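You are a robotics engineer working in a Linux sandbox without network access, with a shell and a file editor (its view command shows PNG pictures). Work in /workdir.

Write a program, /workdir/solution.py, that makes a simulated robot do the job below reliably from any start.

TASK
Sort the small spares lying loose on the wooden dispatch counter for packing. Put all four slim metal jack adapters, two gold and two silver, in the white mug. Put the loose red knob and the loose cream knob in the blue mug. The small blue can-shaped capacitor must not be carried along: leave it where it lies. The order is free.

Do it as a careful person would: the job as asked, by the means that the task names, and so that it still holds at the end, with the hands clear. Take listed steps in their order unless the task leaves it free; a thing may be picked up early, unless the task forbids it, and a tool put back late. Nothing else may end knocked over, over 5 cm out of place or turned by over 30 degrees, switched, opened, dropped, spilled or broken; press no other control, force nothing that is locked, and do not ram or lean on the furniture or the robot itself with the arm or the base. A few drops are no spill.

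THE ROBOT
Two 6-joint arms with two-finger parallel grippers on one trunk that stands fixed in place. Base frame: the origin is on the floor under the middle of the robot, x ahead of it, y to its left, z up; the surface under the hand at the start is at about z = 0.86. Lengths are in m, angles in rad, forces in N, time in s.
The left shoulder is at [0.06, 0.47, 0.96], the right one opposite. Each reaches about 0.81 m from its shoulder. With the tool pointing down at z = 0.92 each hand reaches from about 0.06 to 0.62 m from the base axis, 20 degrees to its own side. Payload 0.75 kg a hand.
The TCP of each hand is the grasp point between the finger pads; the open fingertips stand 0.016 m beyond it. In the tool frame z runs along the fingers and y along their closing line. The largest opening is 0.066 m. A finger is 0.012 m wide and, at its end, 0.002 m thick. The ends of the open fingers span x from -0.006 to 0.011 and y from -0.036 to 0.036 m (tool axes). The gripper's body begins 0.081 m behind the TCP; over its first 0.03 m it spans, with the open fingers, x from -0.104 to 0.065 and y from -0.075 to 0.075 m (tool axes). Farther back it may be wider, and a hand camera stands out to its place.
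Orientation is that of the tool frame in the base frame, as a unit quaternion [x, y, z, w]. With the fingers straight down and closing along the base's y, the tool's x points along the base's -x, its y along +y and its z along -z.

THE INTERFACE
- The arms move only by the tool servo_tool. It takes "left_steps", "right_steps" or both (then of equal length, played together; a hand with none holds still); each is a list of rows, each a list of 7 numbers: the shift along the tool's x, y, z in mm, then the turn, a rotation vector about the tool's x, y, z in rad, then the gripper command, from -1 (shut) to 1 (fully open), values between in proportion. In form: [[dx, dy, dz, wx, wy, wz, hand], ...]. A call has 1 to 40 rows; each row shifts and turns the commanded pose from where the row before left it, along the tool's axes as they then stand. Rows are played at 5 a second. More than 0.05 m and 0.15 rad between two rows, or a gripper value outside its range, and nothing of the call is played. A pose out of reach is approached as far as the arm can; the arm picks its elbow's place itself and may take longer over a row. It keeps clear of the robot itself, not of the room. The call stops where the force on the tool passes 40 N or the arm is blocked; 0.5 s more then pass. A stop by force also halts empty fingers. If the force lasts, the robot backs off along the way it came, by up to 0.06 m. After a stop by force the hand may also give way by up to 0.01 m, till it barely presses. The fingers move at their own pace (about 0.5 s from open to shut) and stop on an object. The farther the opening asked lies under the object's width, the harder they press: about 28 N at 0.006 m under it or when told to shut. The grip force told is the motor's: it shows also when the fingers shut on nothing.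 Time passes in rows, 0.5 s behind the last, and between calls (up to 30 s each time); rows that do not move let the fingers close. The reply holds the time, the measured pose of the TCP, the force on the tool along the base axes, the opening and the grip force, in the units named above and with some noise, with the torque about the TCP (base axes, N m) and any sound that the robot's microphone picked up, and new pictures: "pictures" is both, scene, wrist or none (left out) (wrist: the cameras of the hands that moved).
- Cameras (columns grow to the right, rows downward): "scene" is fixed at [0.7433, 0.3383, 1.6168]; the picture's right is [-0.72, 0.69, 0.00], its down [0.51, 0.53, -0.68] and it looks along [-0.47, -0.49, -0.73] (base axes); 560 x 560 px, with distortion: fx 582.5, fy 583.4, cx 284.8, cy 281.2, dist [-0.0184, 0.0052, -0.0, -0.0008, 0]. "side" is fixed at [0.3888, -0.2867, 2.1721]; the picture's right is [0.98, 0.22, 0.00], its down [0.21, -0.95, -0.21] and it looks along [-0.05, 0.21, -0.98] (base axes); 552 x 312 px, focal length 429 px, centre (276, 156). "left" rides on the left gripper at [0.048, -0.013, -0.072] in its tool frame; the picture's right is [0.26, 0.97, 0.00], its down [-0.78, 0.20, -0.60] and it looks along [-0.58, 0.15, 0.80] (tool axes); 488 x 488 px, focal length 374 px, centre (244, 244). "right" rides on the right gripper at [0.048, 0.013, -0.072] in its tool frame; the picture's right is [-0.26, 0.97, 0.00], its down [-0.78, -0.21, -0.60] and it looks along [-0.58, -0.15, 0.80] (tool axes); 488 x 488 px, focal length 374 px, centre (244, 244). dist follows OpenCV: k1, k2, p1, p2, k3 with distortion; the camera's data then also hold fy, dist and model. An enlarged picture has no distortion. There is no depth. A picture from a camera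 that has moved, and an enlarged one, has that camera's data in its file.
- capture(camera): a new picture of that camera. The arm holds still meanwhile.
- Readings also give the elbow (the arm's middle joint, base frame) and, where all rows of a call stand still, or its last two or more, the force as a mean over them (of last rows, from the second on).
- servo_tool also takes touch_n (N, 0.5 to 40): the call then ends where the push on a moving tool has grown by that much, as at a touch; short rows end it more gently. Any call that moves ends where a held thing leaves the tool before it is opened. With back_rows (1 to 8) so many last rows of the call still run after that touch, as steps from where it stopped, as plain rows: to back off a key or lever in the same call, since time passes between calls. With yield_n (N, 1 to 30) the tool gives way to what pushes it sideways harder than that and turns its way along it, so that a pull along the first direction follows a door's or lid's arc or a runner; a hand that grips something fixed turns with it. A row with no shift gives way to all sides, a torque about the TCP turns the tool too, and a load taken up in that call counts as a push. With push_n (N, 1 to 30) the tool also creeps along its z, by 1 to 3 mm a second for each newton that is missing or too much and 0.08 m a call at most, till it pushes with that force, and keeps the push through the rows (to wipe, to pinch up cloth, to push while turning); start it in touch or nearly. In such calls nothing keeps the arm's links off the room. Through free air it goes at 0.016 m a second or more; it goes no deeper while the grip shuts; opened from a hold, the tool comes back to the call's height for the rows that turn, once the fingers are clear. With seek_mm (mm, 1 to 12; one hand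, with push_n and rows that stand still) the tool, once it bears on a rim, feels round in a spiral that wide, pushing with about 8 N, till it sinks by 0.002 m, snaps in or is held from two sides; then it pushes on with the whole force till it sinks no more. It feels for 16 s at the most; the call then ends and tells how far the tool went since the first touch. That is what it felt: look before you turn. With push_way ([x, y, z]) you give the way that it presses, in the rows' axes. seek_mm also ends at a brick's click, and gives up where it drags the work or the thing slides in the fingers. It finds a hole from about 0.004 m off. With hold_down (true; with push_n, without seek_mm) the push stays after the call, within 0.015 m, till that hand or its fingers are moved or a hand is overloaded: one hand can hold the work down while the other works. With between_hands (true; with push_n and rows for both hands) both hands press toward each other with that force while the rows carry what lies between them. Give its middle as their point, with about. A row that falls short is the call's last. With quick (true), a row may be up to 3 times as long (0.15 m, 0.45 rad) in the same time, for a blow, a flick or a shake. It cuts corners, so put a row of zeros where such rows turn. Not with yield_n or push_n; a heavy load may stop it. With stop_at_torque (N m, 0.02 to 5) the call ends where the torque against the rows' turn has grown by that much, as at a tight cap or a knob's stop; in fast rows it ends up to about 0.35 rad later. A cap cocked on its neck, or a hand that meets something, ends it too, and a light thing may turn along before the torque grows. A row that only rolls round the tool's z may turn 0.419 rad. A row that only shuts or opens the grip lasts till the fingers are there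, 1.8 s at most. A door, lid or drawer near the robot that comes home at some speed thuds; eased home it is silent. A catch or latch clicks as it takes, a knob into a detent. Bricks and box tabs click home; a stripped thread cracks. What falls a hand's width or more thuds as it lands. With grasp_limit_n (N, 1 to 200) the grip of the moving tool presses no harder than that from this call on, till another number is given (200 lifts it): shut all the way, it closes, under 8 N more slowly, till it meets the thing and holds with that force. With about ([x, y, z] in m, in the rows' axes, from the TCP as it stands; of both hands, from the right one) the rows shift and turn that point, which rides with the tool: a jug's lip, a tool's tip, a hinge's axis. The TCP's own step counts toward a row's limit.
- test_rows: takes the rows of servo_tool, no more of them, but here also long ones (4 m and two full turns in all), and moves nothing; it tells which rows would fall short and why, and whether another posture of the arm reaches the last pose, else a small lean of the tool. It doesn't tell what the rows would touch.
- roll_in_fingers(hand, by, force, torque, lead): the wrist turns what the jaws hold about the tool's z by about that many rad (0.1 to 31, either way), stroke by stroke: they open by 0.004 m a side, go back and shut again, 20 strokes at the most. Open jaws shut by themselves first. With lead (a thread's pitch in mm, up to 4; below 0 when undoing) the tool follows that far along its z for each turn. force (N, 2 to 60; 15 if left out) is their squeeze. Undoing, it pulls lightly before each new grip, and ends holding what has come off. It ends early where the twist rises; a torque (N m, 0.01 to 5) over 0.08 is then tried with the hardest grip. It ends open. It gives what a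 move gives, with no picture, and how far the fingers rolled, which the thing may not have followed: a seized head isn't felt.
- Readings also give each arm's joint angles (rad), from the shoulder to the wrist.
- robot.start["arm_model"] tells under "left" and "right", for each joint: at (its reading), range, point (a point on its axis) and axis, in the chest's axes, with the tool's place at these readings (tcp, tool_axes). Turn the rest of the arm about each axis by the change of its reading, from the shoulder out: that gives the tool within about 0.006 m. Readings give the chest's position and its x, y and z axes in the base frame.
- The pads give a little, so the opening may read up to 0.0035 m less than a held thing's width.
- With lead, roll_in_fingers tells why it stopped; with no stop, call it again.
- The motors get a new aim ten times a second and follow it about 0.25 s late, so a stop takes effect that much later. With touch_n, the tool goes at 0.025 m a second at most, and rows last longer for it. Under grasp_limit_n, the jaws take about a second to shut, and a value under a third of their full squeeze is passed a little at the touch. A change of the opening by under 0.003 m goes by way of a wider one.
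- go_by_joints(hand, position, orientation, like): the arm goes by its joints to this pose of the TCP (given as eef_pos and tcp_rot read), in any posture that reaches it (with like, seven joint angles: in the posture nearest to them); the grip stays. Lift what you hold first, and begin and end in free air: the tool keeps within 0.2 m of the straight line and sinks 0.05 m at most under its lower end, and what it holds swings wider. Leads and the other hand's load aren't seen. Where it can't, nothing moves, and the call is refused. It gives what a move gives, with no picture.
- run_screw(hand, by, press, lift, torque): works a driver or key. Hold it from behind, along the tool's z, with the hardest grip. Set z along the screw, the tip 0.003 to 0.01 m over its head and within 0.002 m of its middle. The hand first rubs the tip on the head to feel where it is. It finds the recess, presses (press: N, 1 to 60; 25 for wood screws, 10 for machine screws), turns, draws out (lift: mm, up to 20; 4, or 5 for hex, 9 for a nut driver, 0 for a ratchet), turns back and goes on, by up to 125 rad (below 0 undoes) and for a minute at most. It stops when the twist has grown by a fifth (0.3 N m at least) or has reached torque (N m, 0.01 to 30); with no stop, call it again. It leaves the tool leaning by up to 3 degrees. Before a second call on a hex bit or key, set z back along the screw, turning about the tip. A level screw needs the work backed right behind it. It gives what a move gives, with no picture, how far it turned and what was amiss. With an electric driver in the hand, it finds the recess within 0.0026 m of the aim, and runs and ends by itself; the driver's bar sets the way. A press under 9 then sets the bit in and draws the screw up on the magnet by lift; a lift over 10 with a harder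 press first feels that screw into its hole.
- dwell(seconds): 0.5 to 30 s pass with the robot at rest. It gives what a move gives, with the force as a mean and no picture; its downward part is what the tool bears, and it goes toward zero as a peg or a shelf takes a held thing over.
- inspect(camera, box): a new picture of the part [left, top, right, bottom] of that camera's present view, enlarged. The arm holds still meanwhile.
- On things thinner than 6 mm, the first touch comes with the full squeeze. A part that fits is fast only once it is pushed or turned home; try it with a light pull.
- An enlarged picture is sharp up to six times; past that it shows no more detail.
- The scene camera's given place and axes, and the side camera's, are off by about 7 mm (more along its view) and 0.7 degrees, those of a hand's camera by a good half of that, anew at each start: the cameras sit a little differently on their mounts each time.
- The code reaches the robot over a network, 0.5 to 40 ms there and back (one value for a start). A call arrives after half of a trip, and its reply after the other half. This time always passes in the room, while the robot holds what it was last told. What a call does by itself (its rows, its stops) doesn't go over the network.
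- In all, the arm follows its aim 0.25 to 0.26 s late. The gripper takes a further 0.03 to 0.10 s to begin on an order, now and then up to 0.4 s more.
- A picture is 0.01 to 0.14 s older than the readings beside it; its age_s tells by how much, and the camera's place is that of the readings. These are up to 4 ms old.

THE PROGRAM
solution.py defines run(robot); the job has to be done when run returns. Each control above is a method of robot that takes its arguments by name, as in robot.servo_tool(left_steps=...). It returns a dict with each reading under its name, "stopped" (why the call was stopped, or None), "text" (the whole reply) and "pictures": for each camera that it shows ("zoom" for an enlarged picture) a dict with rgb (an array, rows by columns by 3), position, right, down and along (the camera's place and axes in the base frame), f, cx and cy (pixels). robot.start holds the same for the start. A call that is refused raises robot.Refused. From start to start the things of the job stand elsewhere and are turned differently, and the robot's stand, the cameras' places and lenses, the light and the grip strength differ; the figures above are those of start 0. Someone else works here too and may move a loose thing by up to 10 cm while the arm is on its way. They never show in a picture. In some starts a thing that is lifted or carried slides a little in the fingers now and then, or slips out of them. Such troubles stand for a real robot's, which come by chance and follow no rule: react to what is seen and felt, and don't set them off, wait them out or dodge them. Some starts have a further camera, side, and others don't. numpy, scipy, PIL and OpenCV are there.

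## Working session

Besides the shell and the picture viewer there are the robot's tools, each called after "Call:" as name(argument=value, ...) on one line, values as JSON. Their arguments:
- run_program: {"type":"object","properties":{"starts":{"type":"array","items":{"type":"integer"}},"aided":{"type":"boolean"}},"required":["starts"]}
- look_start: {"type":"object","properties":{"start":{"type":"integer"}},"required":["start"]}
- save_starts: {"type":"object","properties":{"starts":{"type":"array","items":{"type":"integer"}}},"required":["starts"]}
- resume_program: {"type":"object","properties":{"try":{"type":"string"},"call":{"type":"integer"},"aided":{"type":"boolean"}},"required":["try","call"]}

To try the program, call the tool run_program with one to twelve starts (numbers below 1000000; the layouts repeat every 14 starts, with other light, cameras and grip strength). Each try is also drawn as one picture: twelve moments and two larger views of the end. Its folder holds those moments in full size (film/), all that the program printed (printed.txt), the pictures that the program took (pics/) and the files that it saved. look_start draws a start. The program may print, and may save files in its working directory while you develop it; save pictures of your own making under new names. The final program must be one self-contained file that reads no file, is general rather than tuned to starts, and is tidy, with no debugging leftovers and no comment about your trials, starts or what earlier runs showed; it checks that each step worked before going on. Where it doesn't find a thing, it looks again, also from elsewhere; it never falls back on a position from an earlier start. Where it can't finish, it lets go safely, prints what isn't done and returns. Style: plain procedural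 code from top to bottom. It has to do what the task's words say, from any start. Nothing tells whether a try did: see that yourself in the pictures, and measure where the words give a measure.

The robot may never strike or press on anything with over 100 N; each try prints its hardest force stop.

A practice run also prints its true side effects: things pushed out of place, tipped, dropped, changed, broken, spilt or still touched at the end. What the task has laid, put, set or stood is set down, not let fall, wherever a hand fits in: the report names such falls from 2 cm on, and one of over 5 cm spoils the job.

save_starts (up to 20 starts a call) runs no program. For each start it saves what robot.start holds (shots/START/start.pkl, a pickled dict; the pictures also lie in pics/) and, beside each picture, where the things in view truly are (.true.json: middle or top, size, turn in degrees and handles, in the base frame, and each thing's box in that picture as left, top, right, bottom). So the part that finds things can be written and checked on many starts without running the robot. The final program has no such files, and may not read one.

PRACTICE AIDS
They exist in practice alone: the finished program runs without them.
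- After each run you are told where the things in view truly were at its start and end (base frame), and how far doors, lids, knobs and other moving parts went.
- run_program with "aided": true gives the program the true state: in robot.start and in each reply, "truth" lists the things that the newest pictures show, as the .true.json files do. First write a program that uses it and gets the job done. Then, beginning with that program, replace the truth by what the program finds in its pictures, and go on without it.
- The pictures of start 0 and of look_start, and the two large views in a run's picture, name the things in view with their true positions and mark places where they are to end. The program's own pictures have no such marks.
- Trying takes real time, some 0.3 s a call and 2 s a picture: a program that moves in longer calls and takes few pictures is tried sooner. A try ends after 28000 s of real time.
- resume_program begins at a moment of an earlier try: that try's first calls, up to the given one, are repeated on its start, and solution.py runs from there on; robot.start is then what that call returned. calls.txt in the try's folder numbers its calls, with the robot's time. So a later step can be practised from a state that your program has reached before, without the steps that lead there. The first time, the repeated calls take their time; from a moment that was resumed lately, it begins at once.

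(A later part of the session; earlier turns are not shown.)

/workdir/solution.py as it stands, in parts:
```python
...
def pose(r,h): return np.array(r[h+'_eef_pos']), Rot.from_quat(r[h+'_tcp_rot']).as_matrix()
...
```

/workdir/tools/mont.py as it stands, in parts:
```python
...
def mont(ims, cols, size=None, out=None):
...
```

```bash
cd /workdir && mkdir -p src
cat > src/00_head.py <<'E'
"""Sorts the jack adapters into the white mug and the two knobs into the blue mug."""
import cv2
import numpy as np
from scipy import ndimage, optimize
from scipy.spatial.transform import Rotation

COUNTER_Z = 0.86
AREA_LOW = np.array([0.26, -0.52])      # the part of the counter that is searched
AREA_HIGH = np.array([0.74, 0.40])
UP = np.array([0.0, 0.0, 1.0])
FINGERS_DOWN = np.diag([-1.0, 1.0, -1.0])

JOINTS = [0, 1, 3, 4, 5, 6]             # the third joint reading is a dummy
HAND_LENGTH = 0.2                       # from the wrist to the TCP
REACH = 0.595                           # from the shoulder to the wrist, with the elbow still bent
TIP = 0.016                             # from the TCP to the fingertips
WIDE_OPEN = 0.066
MUG_RADIUS = 0.039
RIM_Z = COUNTER_Z + 0.095

# Where the left hand looks from, mirrored for the right one: x, y, z, tilt and roll in degrees.
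LOOKOUTS = [(0.50, 0.34, 1.07, 0, -85), (0.49, 0.13, 1.08, 22, -150), (0.33, 0.06, 1.10, 0, 30),
            (0.51, 0.01, 1.07, 35, 135), (0.45, 0.17, 1.05, 0, 110), (0.33, 0.28, 1.10, 5, 20)]


E
cat > src/10_geom.py <<'E'
# ---------------------------------------------------------------- geometry

def rot(vector):
    return cv2.Rodrigues(np.asarray(vector, float))[0]


def rotvec(matrix):
    return Rotation.from_matrix(matrix).as_rotvec()


def norm(vectors):
    return np.linalg.norm(vectors, axis=-1)


def unit(vectors):
    return vectors / norm(vectors)[..., None]


def heading(angle):
    """Level unit vectors at these angles."""
    return np.stack([np.cos(angle), np.sin(angle), np.zeros_like(angle)], axis=-1)


def make_arm(start, name):
    """The arm's chain in the base frame, its command and its calibration (none yet)."""
    model = start["arm_model"][name]
    chest, origin = np.array(start["chest axes"]), np.array(start["chest position"])
    points = np.array(model["point"])[JOINTS] @ chest + origin
    return {"name": name, "side": np.sign(points[0, 1]), "shoulder": points[1], "points": points,
            "axes": unit(np.array(model["axis"])[JOINTS] @ chest),
            "rest": np.array(model["at"])[JOINTS], "limits": np.array(model["range"])[JOINTS].T,
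            "tcp": model["tcp"] @ chest + origin, "frame": rot(rotvec((model["tool_axes"] @ chest).T)),
            "command": read_pose(start, name), "gap": WIDE_OPEN, "error": np.zeros(15)}


def read_pose(reply, name):
    return np.array(reply[name + "_eef_pos"]), Rotation.from_quat(reply[name + "_tcp_rot"]).as_matrix()


def read_joints(reply, name):
    return np.array(reply[name + "_joint angles"])[JOINTS]


def forward(arm, joints):
    """The tool's place and axes at these joint angles, and its Jacobian."""
    turn, shift, axes, points = np.eye(3), np.zeros(3), [], []
    for axis, point, angle in zip(arm["axes"], arm["points"], joints - arm["rest"]):
        axes.append(turn @ axis)
        points.append(turn @ point + shift)
        turn = turn @ rot(axis * angle)
        shift = points[-1] - turn @ point
    place = turn @ arm["tcp"] + shift
    return place, turn @ arm["frame"], np.hstack([np.cross(axes, place - points), axes]).T


def inverse(arm, place, frame, joints):
    """The joint angles near the given ones that bring the tool to this pose."""
    for _ in range(30):
        now_place, now_frame, jacobian = forward(arm, joints)
        miss = np.r_[place - now_place, rotvec(frame @ now_frame.T)]
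        if norm(miss) < 1e-5:
            break
        step = np.linalg.solve(jacobian.T @ jacobian + 1e-5 * np.eye(6), jacobian.T @ miss)
        joints = joints + step * min(1.0, 0.5 / norm(step))
    return joints


def true_pose(arm, place, frame, joints):
    """Where something on the hand truly is when it is read at this pose."""
    read_place, read_frame, _ = forward(arm, joints)
    real_place, real_frame, _ = forward(arm, joints + arm["error"][:6])
    turn = real_frame @ read_frame.T
    return real_place + arm["error"][6:9] + turn @ (place - read_place), turn @ frame


def hand_pose(job, arm):
    reply, name = job["reply"], arm["name"]
    return true_pose(arm, *read_pose(reply, name), read_joints(reply, name))


def bearing(arm, place):
    """The turn about the vertical from straight ahead to this place, seen from the shoulder."""
    offset = place - arm["shoulder"]
    return rot(UP * np.arctan2(offset[1], offset[0]))


def hand_frame(arm, place, lean, roll):
    """Tool axes from a lean (outward, sideways) and a roll, both relative to the arm's plane."""
    return bearing(arm, place) @ rot([lean[1], -lean[0], 0]) @ rot(UP * roll) @ FINGERS_DOWN


def lean_and_roll(arm, place, frame):
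    """The inverse of hand_frame."""
    local = bearing(arm, place).T @ frame @ FINGERS_DOWN
    lean = -local[:2, 2] / np.sinc(np.arccos(min(local[2, 2], 1.0)) / np.pi)
    upright = rot([lean[1], -lean[0], 0]).T @ local
    return lean, np.arctan2(upright[1, 0], upright[0, 0])


def stretch(arm, place, frame):
    return norm(place - HAND_LENGTH * frame[:, 2] - arm["shoulder"])


def within_reach(arm, place, frame):
    """These tool axes, leant outward as far as the arm needs to reach the place."""
    step = rot(-0.004 * bearing(arm, place)[:, 1])
    for _ in range(350):
        if stretch(arm, place, frame) <= REACH:
            break
        frame = step @ frame
    return frame


E
cat > src/50_move.py <<'E'
# ---------------------------------------------------------------- moving

def play(job, arm, commands, speed, rest=0, pictures="none"):
    """Takes the commanded pose through these poses. Tells whether it went through unstopped."""
    grip = float(np.clip(2 * arm["gap"] / WIDE_OPEN - 1, -1, 1))
    (place, frame), rows = arm["command"], []
    for goal, goal_frame in commands:
        turn = rotvec(frame.T @ goal_frame)
        count = int(max(norm(goal - place) / (speed / 5), norm(turn) / 0.148)) + 1
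        for _ in range(count):
            rows.append([*(1000 * (goal - place) @ frame / count).tolist(), *(turn / count).tolist(), grip])
            frame = frame @ rot(turn / count)
        place = goal
    rows += [[0, 0, 0, 0, 0, 0, grip]] * rest
    arm["command"] = place, frame
    for first in range(0, len(rows), 40):
        steps = {arm["name"] + "_steps": rows[first:first + 40]}
        job["reply"] = job["robot"].servo_tool(**steps, pictures=pictures if first + 40 >= len(rows) else "none")
        if job["reply"]["stopped"]:
            arm["command"] = read_pose(job["reply"], arm["name"])
            return False
    return True


def follow(job, arm, poses, speed=0.2, rest=0, pictures="none"):
    """Moves the hand through true poses."""
    joints, commands = read_joints(job["reply"], arm["name"]), []
    for place, frame in poses:
        joints = inverse(arm, place - arm["error"][6:9], frame, joints)
        commands.append(forward(arm, joints - arm["error"][:6])[:2])
    return play(job, arm, commands, speed, rest, pictures)


def line(arm, start, goal):
    """Poses along a straight line, all in reach, that roll the way round which the wrist allows."""
    (lean0, roll0), (lean1, roll1) = lean_and_roll(arm, *start), lean_and_roll(arm, *goal)
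    swing = rotvec(bearing(arm, start[0]).T @ bearing(arm, goal[0]))[2]
    count = int(max(norm(goal[0] - start[0]) / 0.036, norm([roll1 - roll0 + swing, *(lean1 - lean0)]) / 0.125)) + 1
    poses = []
    for share in np.arange(1, count + 1) / count:
        place = start[0] + share * (goal[0] - start[0])
        frame = hand_frame(arm, place, lean0 + share * (lean1 - lean0), roll0 + share * (roll1 - roll0))
        poses.append((place, within_reach(arm, place, frame)))
    return poses


def travel(job, arm, place, frame, rest=0, pictures="none"):
    return follow(job, arm, line(arm, hand_pose(job, arm), (place, frame)), rest=rest, pictures=pictures)


def park(job, arm):
    place = np.array([0.27, 0.5 * arm["side"], 1.03])
    if norm(hand_pose(job, arm)[0] - place) > 0.04:
        travel(job, arm, place, hand_frame(arm, place, (0, 0), 0))


E
cat > src/20_view.py <<'E'
# ---------------------------------------------------------------- pictures

def make_view(picture):
    """A picture with its pinhole camera, as the robot reports it."""
    lens = np.array([[picture["f"], 0, picture["cx"] - 0.5],
                     [0, picture.get("fy", picture["f"]), picture["cy"] - 0.5], [0, 0, 1]])
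    place = np.array(picture["position"])
    frame = rot(rotvec(np.column_stack([picture["right"], picture["down"], picture["along"]])))
    return {"rgb": np.asarray(picture["rgb"]), "lens": lens, "place": place, "frame": frame, "read": (place, frame)}


def project(view, points):
    rays = (points - view["place"]) @ (view["frame"] @ view["lens"].T)
    return rays[..., :2] / np.maximum(rays[..., 2:], 1e-3)


def unproject(view, pixels, height):
    """The points at this height that these pixels show."""
    to_ray = view["frame"] @ np.linalg.inv(view["lens"])
    rays = pixels @ to_ray[:, :2].T + to_ray[:, 2]
    return view["place"] + rays * (height - view["place"][2]) / np.minimum(rays[..., 2:], -1e-3)


def scene_view(job):
    """One sharp picture of the counter, put together from enlarged parts of the scene camera's view."""
    view = make_view(job["robot"].start["pictures"]["scene"])
    size = np.array(view["rgb"].shape[1::-1])
    grid = np.stack(np.meshgrid(*np.linspace(AREA_LOW, AREA_HIGH, 30).T, COUNTER_Z), axis=-1).reshape(-1, 3)
    pixels = project(view, grid)
    pixels = pixels[((pixels >= 0) & (pixels < size)).all(axis=1)]
    zoom = np.clip(norm(grid.mean(axis=0) - view["place"]) / view["lens"][0, 0] / 0.00075, 1, 4)
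    part = (size / zoom).astype(int)
    low = np.minimum(pixels.min(axis=0).astype(int), size - part)
    span = np.maximum(pixels.max(axis=0).astype(int) - low, part)
    counts = np.ceil(span / (part - 3)).astype(int)
    view["lens"] = np.array([[zoom, 0, -zoom * low[0]], [0, zoom, -zoom * low[1]], [0, 0, 1]]) @ view["lens"]
    width, height = (zoom * span).astype(int)
    view["rgb"] = np.zeros((height, width, 3), np.uint8)
    for left in np.linspace(low[0], low[0] + span[0] - part[0], counts[0]).astype(int):
        for top in np.linspace(low[1], low[1] + span[1] - part[1], counts[1]).astype(int):
            box = np.array([left, top, left + part[0], top + part[1]])
            if ((pixels > box[:2]) & (pixels < box[2:])).all(axis=1).sum() > 5:
                tile = make_view(job["robot"].inspect(camera="scene", box=box.tolist())["pictures"]["zoom"])
                cv2.warpAffine(tile["rgb"], (view["lens"] @ np.linalg.inv(tile["lens"]))[:2], (width, height),
                               dst=view["rgb"], borderMode=cv2.BORDER_TRANSPARENT)
    return view


E
cat > tools/devwrap.py <<'E'


import pickle as _pickle, time as _time, traceback as _tb
_run = run
class _Spy:
    def __init__(self, robot):
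        self._r = robot; self.start = robot.start; self.Refused = robot.Refused
        self.log = [('start', {}, self._pack(robot.start))]
    def _pack(self, r):
        r = dict(r); r['pictures'] = {k: dict(p, rgb=cv2.imencode('.png', np.asarray(p['rgb']))[1]) for k, p in r.get('pictures', {}).items()}
        return r
    def __getattr__(self, name):
        def call(**k):
            r = getattr(self._r, name)(**k); self.log.append((name, k, self._pack(r)))
            extra = [l for l in r['text'].split('\n') if not l.startswith(('left_', 'right_', 'time_s', 'left joints', 'right joints', 'truth', 'chest', 'taken')) and 'times; it has' not in l]
            if extra: print('   [call %d t=%s]' % (len(self.log) - 1, r.get('time_s')), extra)
            return r
        return call
def run(robot):
    np.set_printoptions(precision=4, suppress=True, linewidth=200)
    spy = _Spy(robot); t = _time.time()
    try:
        _run(spy)
    except Exception:
        print(_tb.format_exc()); raise
    finally:
        _pickle.dump(spy.log, open('log.pkl', 'wb'))
        print('real', round(_time.time() - t), 'cpu', round(_time.process_time()))
        print(' ' * 3000)
E
cat > tools/e4.py <<'E'
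def run(robot):
    job={"robot":robot,"reply":robot.start}
    arms=[make_arm(robot.start,n) for n in ("left","right")]
    for arm in arms: park(job,arm)
    scene_view(job)
    for arm in arms:
        for x,y,z,tilt,roll in LOOKOUTS:
            place=np.array([x,y*arm["side"],z])
            travel(job,arm,place,hand_frame(arm,place,(np.radians(tilt),0),np.radians(roll)*arm["side"]),rest=1,pictures="wrist")
            print(arm["name"],(hand_pose(job,arm)[0]-place)*1000,read_joints(job["reply"],arm["name"]))
        park(job,arm)
E
cat src/00* src/10* src/20* src/50* tools/e4.py tools/devwrap.py > solution.py
```

```text
(no output)
```

Call:
run_program(starts=[5,8,13], aided=true)

```text
start 5: the program ran to its end; ended at 53 s after 20 calls; force stops 0; side effects: none; picture: runs/005_start5/film.png
truly, at the start (base frame, m): jack adapter middle [0.373, -0.196, 0.866], turned 119.0 degrees; mug middle [0.57, -0.293, 0.907], turned -90.0 degrees; jack adapter middle [0.42, -0.301, 0.866], turned 61.0 degrees; jack adapter middle [0.336, -0.286, 0.866], turned 144.0 degrees; jack adapter middle [0.394, -0.07, 0.866], turned 33.0 degrees; spare knob middle [0.444, -0.157, 0.869], turned -60.0 degrees; mug middle [0.565, 0.031, 0.907], turned 147.0 degrees; spare knob middle [0.424, 0.099, 0.869], turned -147.0 degrees; capacitor middle [0.4, 0.01, 0.869], turned 30.0 degrees; ink pad middle [0.41, 0.37, 0.866], turned 93.0 degrees; dispatch card middle [0.41, 0.65, 0.86], turned 90.0 degrees; rubber stamp middle [0.41, 0.23, 0.896], turned 90.0 degrees; scale tare button middle [0.584, 0.25, 0.909], slid to -0.0 (shut 0.0, open 0.004); printer print button middle [0.715, 0.635, 0.974], slid to -0.0 (shut 0.0, open 0.004); tape box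 middle [0.43, -0.472, 0.87], turned 94.0 degrees; parcel scale middle [0.71, 0.35, 0.887], turned -90.0 degrees
truly, at the end (base frame, m): jack adapter middle [0.373, -0.196, 0.866], turned 119.0 degrees; mug middle [0.57, -0.293, 0.907], turned -90.0 degrees; jack adapter middle [0.42, -0.301, 0.866], turned 61.0 degrees; jack adapter middle [0.336, -0.286, 0.866], turned 144.0 degrees; jack adapter middle [0.394, -0.07, 0.866], turned 33.0 degrees; spare knob middle [0.444, -0.157, 0.869], turned -60.0 degrees; mug middle [0.565, 0.031, 0.907], turned 147.0 degrees; spare knob middle [0.424, 0.099, 0.869], turned -147.0 degrees; capacitor middle [0.4, 0.01, 0.869], turned 30.0 degrees; tape box middle [0.43, -0.472, 0.87], turned 94.0 degrees; ink pad middle [0.41, 0.37, 0.866], turned 93.0 degrees; dispatch card middle [0.41, 0.65, 0.86], turned 90.0 degrees; compact disc case middle [0.43, -0.67, 0.865], turned 100.0 degrees; wrapper power switch middle [0.537, -0.56, 0.899], turned to -0.0 degrees (shut 0.0, open 38.0); wrapper seal button middle [0.546, -0.62, 0.903], slid to -0.0 (shut 0.0, open 0.004); rubber stamp middle [0.41, 0.23, 0.896], turned 90.0 degrees
truly, parts that move: scale tare button slides from 0 (shut) to 4 (open) mm: -0 at the start, -0 to -0 on the way, -0 at the end; printer print button slides from 0 (shut) to 4 (open) mm: -0 at the start, -0 to -0 on the way, -0 at the end; wrapper power switch turns from 0 (shut) to 38 (open) degrees: -0 at the start, -0 to -0 on the way, -0 at the end; wrapper seal button slides from 0 (shut) to 4 (open) mm: -0 at the start, -0 to -0 on the way, -0 at the end; rewinder feed reel turns from 0 (shut) to 360 (open) degrees: 0 at the start, 0 to 0 on the way, 0 at the end; rewinder crank turns from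 0 (shut) to 360 (open) degrees: 0 at the start, 0 to 0 on the way, 0 at the end

start 8: the program ran to its end; ended at 54 s after 20 calls; force stops 0; side effects: none; picture: runs/005_start8/film.png
truly, at the start (base frame, m): jack adapter middle [0.579, -0.041, 0.866], turned 29.0 degrees; mug middle [0.613, -0.168, 0.907], turned -90.0 degrees; jack adapter middle [0.507, -0.125, 0.866], turned 177.0 degrees; jack adapter middle [0.34, -0.114, 0.866], turned -8.0 degrees; jack adapter middle [0.397, -0.013, 0.866], turned -114.0 degrees; spare knob middle [0.486, -0.055, 0.869], turned 163.0 degrees; mug middle [0.613, 0.068, 0.907], turned 90.0 degrees; spare knob middle [0.471, 0.113, 0.869], turned -141.0 degrees; capacitor middle [0.326, 0.14, 0.869], turned 178.0 degrees; rubber stamp middle [0.41, 0.23, 0.896], turned 90.0 degrees; tape box middle [0.473, -0.346, 0.87], turned 94.0 degrees; scale tare button middle [0.584, 0.25, 0.909], slid to -0.0 (shut 0.0, open 0.004); ink pad middle [0.41, 0.37, 0.866], turned 93.0 degrees
truly, at the end (base frame, m): jack adapter middle [0.579, -0.041, 0.866], turned 29.0 degrees; mug middle [0.613, -0.168, 0.907], turned -90.0 degrees; jack adapter middle [0.507, -0.125, 0.866], turned 177.0 degrees; jack adapter middle [0.34, -0.114, 0.866], turned -8.0 degrees; jack adapter middle [0.397, -0.013, 0.866], turned -114.0 degrees; spare knob middle [0.486, -0.055, 0.869], turned 163.0 degrees; mug middle [0.613, 0.068, 0.907], turned 90.0 degrees; spare knob middle [0.471, 0.113, 0.869], turned -141.0 degrees; capacitor middle [0.326, 0.14, 0.869], turned 178.0 degrees; ink pad middle [0.41, 0.37, 0.866], turned 93.0 degrees; dispatch card middle [0.41, 0.65, 0.86], turned 90.0 degrees; compact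 disc case middle [0.43, -0.67, 0.865], turned 100.0 degrees; tape box middle [0.473, -0.346, 0.87], turned 94.0 degrees; wrapper power switch middle [0.537, -0.56, 0.899], turned to -0.0 degrees (shut 0.0, open 38.0); wrapper seal button middle [0.546, -0.62, 0.903], slid to -0.0 (shut 0.0, open 0.004); rubber stamp middle [0.41, 0.23, 0.896], turned 90.0 degrees
truly, parts that move: scale tare button slides from 0 (shut) to 4 (open) mm: -0 at the start, -0 to -0 on the way, -0 at the end; top shirt drawer slides from 0 (shut) to 368 (open) mm: 0 at the start, 0 to 0 on the way, 0 at the end; top label drawer slides from 0 (shut) to 368 (open) mm: 0 at the start, 0 to 0 on the way, 0 at the end; rewinder feed reel turns from 0 (shut) to 360 (open) degrees: 0 at the start, 0 to 0 on the way, 0 at the end; rewinder crank turns from 0 (shut) to 360 (open) degrees: 0 at the start, 0 to 0 on the way, 0 at the end; wrapper power switch turns from 0 (shut) to 38 (open) degrees: -0 at the start, -0 to -0 on the way, -0 at the end; wrapper seal button slides from 0 (shut) to 4 (open) mm: -0 at the start, -0 to -0 on the way, -0 at the end

start 13: the program ran to its end; ended at 53 s after 20 calls; force stops 0; side effects: none; picture: runs/005_start13/film.png
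truly, at the start (base frame, m): jack adapter middle [0.366, -0.191, 0.866], turned -87.0 degrees; mug middle [0.583, -0.215, 0.907], turned -51.0 degrees; jack adapter middle [0.533, -0.33, 0.866], turned 31.0 degrees; jack adapter middle [0.425, -0.26, 0.866], turned 86.0 degrees; jack adapter middle [0.383, -0.038, 0.866], turned -137.0 degrees; spare knob middle [0.462, -0.172, 0.869], turned -14.0 degrees; mug middle [0.582, -0.038, 0.907], turned 71.0 degrees; spare knob middle [0.447, 0.112, 0.869], turned 144.0 degrees; capacitor middle [0.396, -0.1, 0.869], turned 87.0 degrees; ink pad middle [0.41, 0.37, 0.866], turned 93.0 degrees; dispatch card middle [0.41, 0.65, 0.86], turned 90.0 degrees; rubber stamp middle [0.41, 0.23, 0.896], turned 90.0 degrees; scale tare button middle [0.584, 0.25, 0.909], slid to -0.0 (shut 0.0, open 0.004); printer print button middle [0.715, 0.635, 0.974], slid to -0.0 (shut 0.0, open 0.004); tape box middle [0.43, -0.468, 0.87], turned 94.0 degrees; parcel scale middle [0.71, 0.35, 0.887], turned -90.0 degrees
truly, at the end (base frame, m): jack adapter middle [0.366, -0.191, 0.866], turned -87.0 degrees; mug middle [0.583, -0.215, 0.907], turned -51.0 degrees; jack adapter middle [0.533, -0.33, 0.866], turned 31.0 degrees; jack adapter middle [0.425, -0.26, 0.866], turned 86.0 degrees; jack adapter middle [0.383, -0.038, 0.866], turned -137.0 degrees; spare knob middle [0.462, -0.172, 0.869], turned -14.0 degrees; mug middle [0.582, -0.038, 0.907], turned 71.0 degrees; spare knob middle [0.447, 0.112, 0.869], turned 144.0 degrees; capacitor middle [0.396, -0.1, 0.869], turned 87.0 degrees; tape box middle [0.43, -0.468, 0.87], turned 94.0 degrees; ink pad middle [0.41, 0.37, 0.866], turned 93.0 degrees; dispatch card middle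 [0.41, 0.65, 0.86], turned 90.0 degrees; compact disc case middle [0.43, -0.67, 0.865], turned 100.0 degrees; wrapper power switch middle [0.537, -0.56, 0.899], turned to -0.0 degrees (shut 0.0, open 38.0); wrapper seal button middle [0.546, -0.62, 0.903], slid to -0.0 (shut 0.0, open 0.004); rubber stamp middle [0.41, 0.23, 0.896], turned 90.0 degrees
truly, parts that move: scale tare button slides from 0 (shut) to 4 (open) mm: -0 at the start, -0 to -0 on the way, -0 at the end; printer print button slides from 0 (shut) to 4 (open) mm: -0 at the start, -0 to -0 on the way, -0 at the end; top shirt drawer slides from 0 (shut) to 368 (open) mm: 0 at the start, 0 to 0 on the way, 0 at the end; rewinder feed reel turns from 0 (shut) to 360 (open) degrees: 0 at the start, 0 to 0 on the way, 0 at the end; top label drawer slides from 0 (shut) to 368 (open) mm: 0 at the start, 0 to 0 on the way, 0 at the end; rewinder crank turns from 0 (shut) to 360 (open) degrees: 0 at the start, 0 to 0 on the way, 0 at the end; shrink wrapper hood turns from 0 (shut) to 70 (open) degrees: -0 at the start, -0 to -0 on the way, -0 at the end; wrapper power switch turns from 0 (shut) to 38 (open) degrees: -0 at the start, -0 to -0 on the way, -0 at the end
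```

```bash
cd /workdir && head -13 runs/005_start8/printed.txt | cut -c1-120; cat > tools/replay.py <<'E'
import pickle, cv2, numpy as np, glob, sys, types
np.set_printoptions(precision=3,suppress=True,linewidth=200)
def load(d):
    L=pickle.load(open(f'/workdir/runs/{d}/log.pkl','rb'))
    for n,k,r in L:
        for p in r['pictures'].values(): p['rgb']=cv2.imdecode(p['rgb'],1)
    return L
class Done(Exception): pass
class Fake:
    Refused=RuntimeError
    def __init__(s,L): s.L=L; s.start=L[0][2]; s.i=0
    def __getattr__(s,name):
        def call(**k):
            while True:
                s.i+=1
                if s.i>=len(s.L): raise Done()
                if s.L[s.i][0]==name: return s.L[s.i][2]
        return call
def source():
    m=types.ModuleType('sol')
    for f in sorted(glob.glob('/workdir/src/*.py')): exec(compile(open(f).read(),f,'exec'),m.__dict__)
    return m
E
python3 - <<'E'
import sys; sys.path.insert(0,'tools')
from replay import *; from mont import mont
S=source()
ims=[]
for d in ('005_start5','005_start13','005_start8'):
    L=load(d); ims.append(S.scene_view({'robot':Fake(L)})['rgb']); print(ims[-1].shape)
ims+=[p['rgb'] for n,k,r in L if n=='servo_tool' for p in r['pictures'].values()]
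mont(ims,5,(340,340),'view/a.png')
E
```

```text
left [-1.9  2.   0.1] [ 0.278  0.356  1.049  0.016  1.737 -1.487]
left [0.4 2.8 2.6] [ 0.661  0.428  0.942  0.01   1.391 -2.616]
left [0.7 1.8 4.3] [0.984 0.569 0.578 0.003 1.972 0.52 ]
left [-0.6 -2.1 -0.1] [0.798 0.716 0.565 0.005 1.244 2.356]
left [  3.6  -3.2 -12. ] [0.653 0.539 0.862 0.01  1.761 1.916]
left [ 1.5 -1.2 -6. ] [ 0.607 -0.138  1.616  0.01   1.587  0.347]
right [-0.6 -2.3 -0.7] [ 0.278  0.36   1.045  0.012  1.735 -1.487]
right [-2.2 -2.   2.5] [ 0.668  0.415  0.965  0.003  1.375 -2.616]
right [ 0.8 -0.1  0.3] [ 0.99   0.588  0.56  -0.005  1.984  0.522]
right [-1.4 -1.3 -0.6] [0.796 0.707 0.579 0.002 1.25  2.351]
right [  3.9   3.2 -15. ] [0.654 0.538 0.874 0.003 1.749 1.916]
right [ 0.1  0.7 -3.6] [ 0.613 -0.141  1.613  0.003  1.593  0.351]
real 106 cpu 1
(718, 749, 3)
(887, 866, 3)
(589, 882, 3)
```

View /workdir/view/a.png

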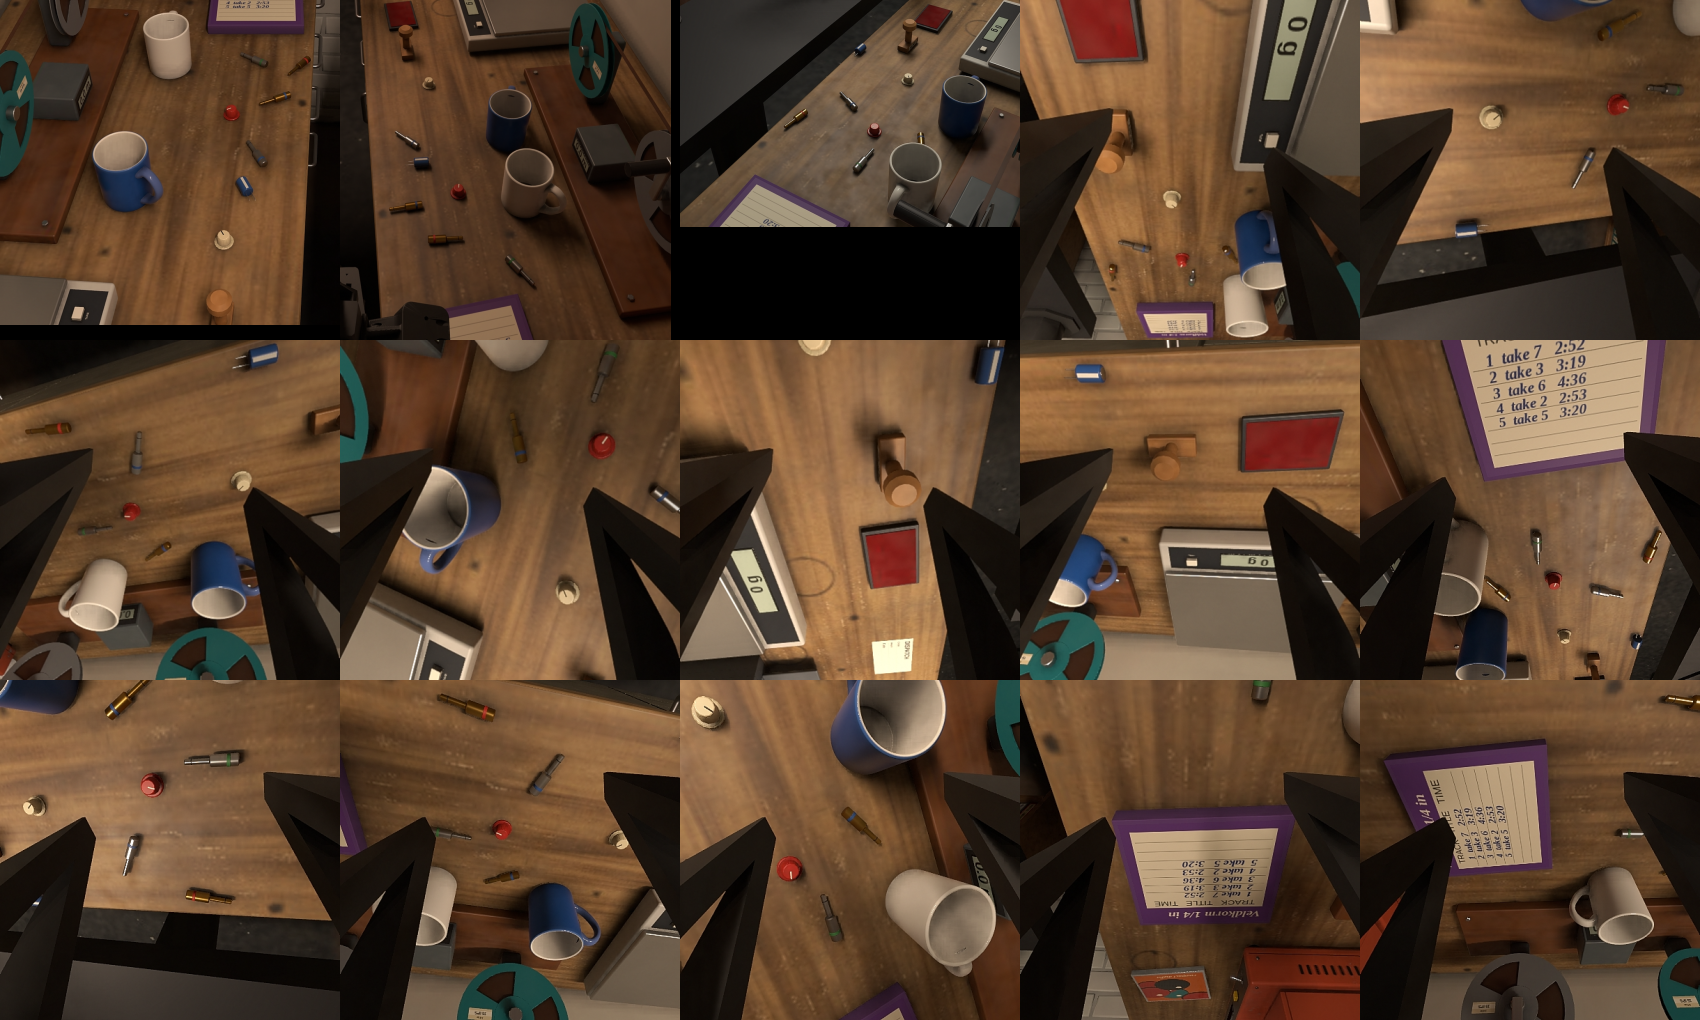

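```bash
cd /workdir && python3 - <<'E'
import re
s=open('src/00_head.py').read()
s=s.replace("(0.49, 0.13, 1.08, 22, -150)","(0.50, 0.19, 1.08, 22, -150)").replace("(0.45, 0.17, 1.05, 0, 110), (0.33, 0.28, 1.10, 5, 20)","(0.42, 0.08, 1.05, 5, 120), (0.33, 0.26, 1.10, 5, -5)")
open('src/00_head.py','w').write(s)
E
cat src/00* src/10* src/20* src/50* tools/e4.py tools/devwrap.py > solution.py
cat > tools/t_sift.py <<'E'
import sys,time; sys.path.insert(0,'/workdir/tools')
from replay import *; from mont import mont
from scipy import ndimage
S=source()
def views(d):
    L=load(d); V=[S.scene_view({'robot':Fake(L)})]
    V+=[S.make_view(p) for n,k,r in L if n=='servo_tool' for p in r['pictures'].values()]
    return V
G=np.stack(np.meshgrid(np.arange(0.26,0.74,0.001),np.arange(-0.52,0.4,0.001),0.86,indexing='ij'),-1)[:,:,0]
def blur(x,m,s):
    m=m.astype('f4'); return cv2.GaussianBlur(x*m,(0,0),s)/(cv2.GaussianBlur(m,(0,0),s)+1e-4)
sift=cv2.SIFT_create(contrastThreshold=0.015,edgeThreshold=12)
ims=[]
for d in sys.argv[1:]:
    F=[]
    for v in views(d):
        f=np.log(cv2.GaussianBlur(v['rgb'].astype('f4'),(0,0),0.8)+4)
        a=f[...,0]-f[...,1]; b=f[...,1]-f[...,2]; l=f[...,1]
        m=(a>0.2)&(a<0.55)&(b>0.2)&(b<0.8)&(l>np.log(35))
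        a-=np.median(a[m]); b-=np.median(b[m]); l=l-np.median(l[m])
        wood=(np.abs(a)<0.1)&(np.abs(b)<0.22)&(l>-0.75)
        uv=S.project(v,G).astype('f4')
        o=cv2.remap(l,uv,None,cv2.INTER_LINEAR); m=cv2.remap(wood.astype('u1'),uv,None,cv2.INTER_NEAREST)>0
        m=ndimage.binary_erosion(m,iterations=3)&(S.norm(G-v['place'])<2*(v['place'][2]-0.86))
        t=(blur(o,m,0.8)-blur(o,m,5))*m
        t8=np.clip(128+t*1200,0,255).astype('u1')
        k=sift.detect(t8,ndimage.binary_erosion(m,iterations=3).astype('u1'))
        k=list({p.pt:cv2.KeyPoint(*p.pt,max(p.size,4),0) for p in k}.values())
        k,de=sift.compute(t8,k)
        F.append((np.array([p.pt for p in k]),de)); ims.append(np.dstack([t8]*3))
    print(d,[len(f[0]) for f in F])
    N=np.zeros((len(F),len(F)),int)
    for i in range(len(F)):
        for j in range(i):
            gate=(S.norm(F[i][0][:,None]-F[j][0])<70).astype('u1')
            mm=[m[0] for m in cv2.BFMatcher().knnMatch(F[i][1],F[j][1],2,gate) if len(m)==2 and m[0].distance<0.8*m[1].distance]
            if len(mm)<6: continue
            A=F[i][0][[m.queryIdx for m in mm]];B=F[j][0][[m.trainIdx for m in mm]]
            H,inl=cv2.estimateAffine2D(A,B,ransacReprojThreshold=2.5)
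            N[i,j]=inl.sum() if H is not None and np.abs(H[:,:2]-np.eye(2)).max()<0.3 else -1; N[j,i]=len(mm)
    print(N)
mont(ims[-13:][:4],2,(690,360),'view/a.png')
E
time python3 tools/t_sift.py 005_start13 005_start8
```

```text
005_start13 [3731, 1591, 1505, 1728, 1245, 766, 987, 1383, 1348, 1611, 1126, 1095, 1237]
[[  0 727 733 822 568 322 428 773 723 875 578 536 674]
 [389   0 625 650 368 294 320  92 195 440 297   0   0]
 [509 533   0 717 434 140 101 152 349 582 470  44  39]
 [608 478 647   0 527 106 250 174 370 757 507  32  72]
 [349 304 397 486   0 174 228  98 365 424 489  10  14]
 [214 257 113  88 141   0 278   0  56  29  16   0   0]
 [279 245  74 204 197 232   0   8  62 149  87   0   0]
 [592  70 123 150  86   0  -1   0 360 310 234 263 346]
 [630 171 259 302 318  39  49 299   0 531 487 228 245]
 [665 328 502 496 308  13  83 215 486   0 553 249 283]
 [447 271 428 467 437  -1  60 183 460 516   0 201 143]
 [401   0  29  28   7   0   0 210 211 216 161   0 588]
 [617   0  24  57  11   0   0 278 224 260 117 552   0]]
005_start8 [2541, 1408, 1613, 1744, 1205, 785, 1109, 1496, 1573, 1936, 1284, 955, 1379]
[[  0 239 219 267 210 332 287 480 525 240 140  66 165]
 [178   0 675 660 399 326 475 164 250 548 258   0  25]
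 [168 625   0 794 508 181 276 266 479 877 520 126 151]
 [182 541 737   0 465 175 301 392 461 807 491  76 169]
 [175 348 435 415   0 199 203 220 428 525 445   9  46]
 [290 308 159 145 178   0 354   0  79  85  16   0   0]
 [208 432 232 247 162 305   0  12  72 192  49   0   0]
 [393 142 236 278 195   0  -1   0 622 455 421 143 302]
 [413 223 447 409 405  61  51 559   0 710 571 260 328]
 [193 464 815 677 479  53 145 370 614   0 682 270 381]
 [114 220 446 425 370  -1  32 345 527 637   0 235 281]
 [ 57   0 114  60  -1   0   0 121 246 226 221   0 476]
 [130  21 129 119  34   0   0 278 307 356 229 426   0]]
real	0m12.402s
user	0m11.977s
sys	0m1.950s
```

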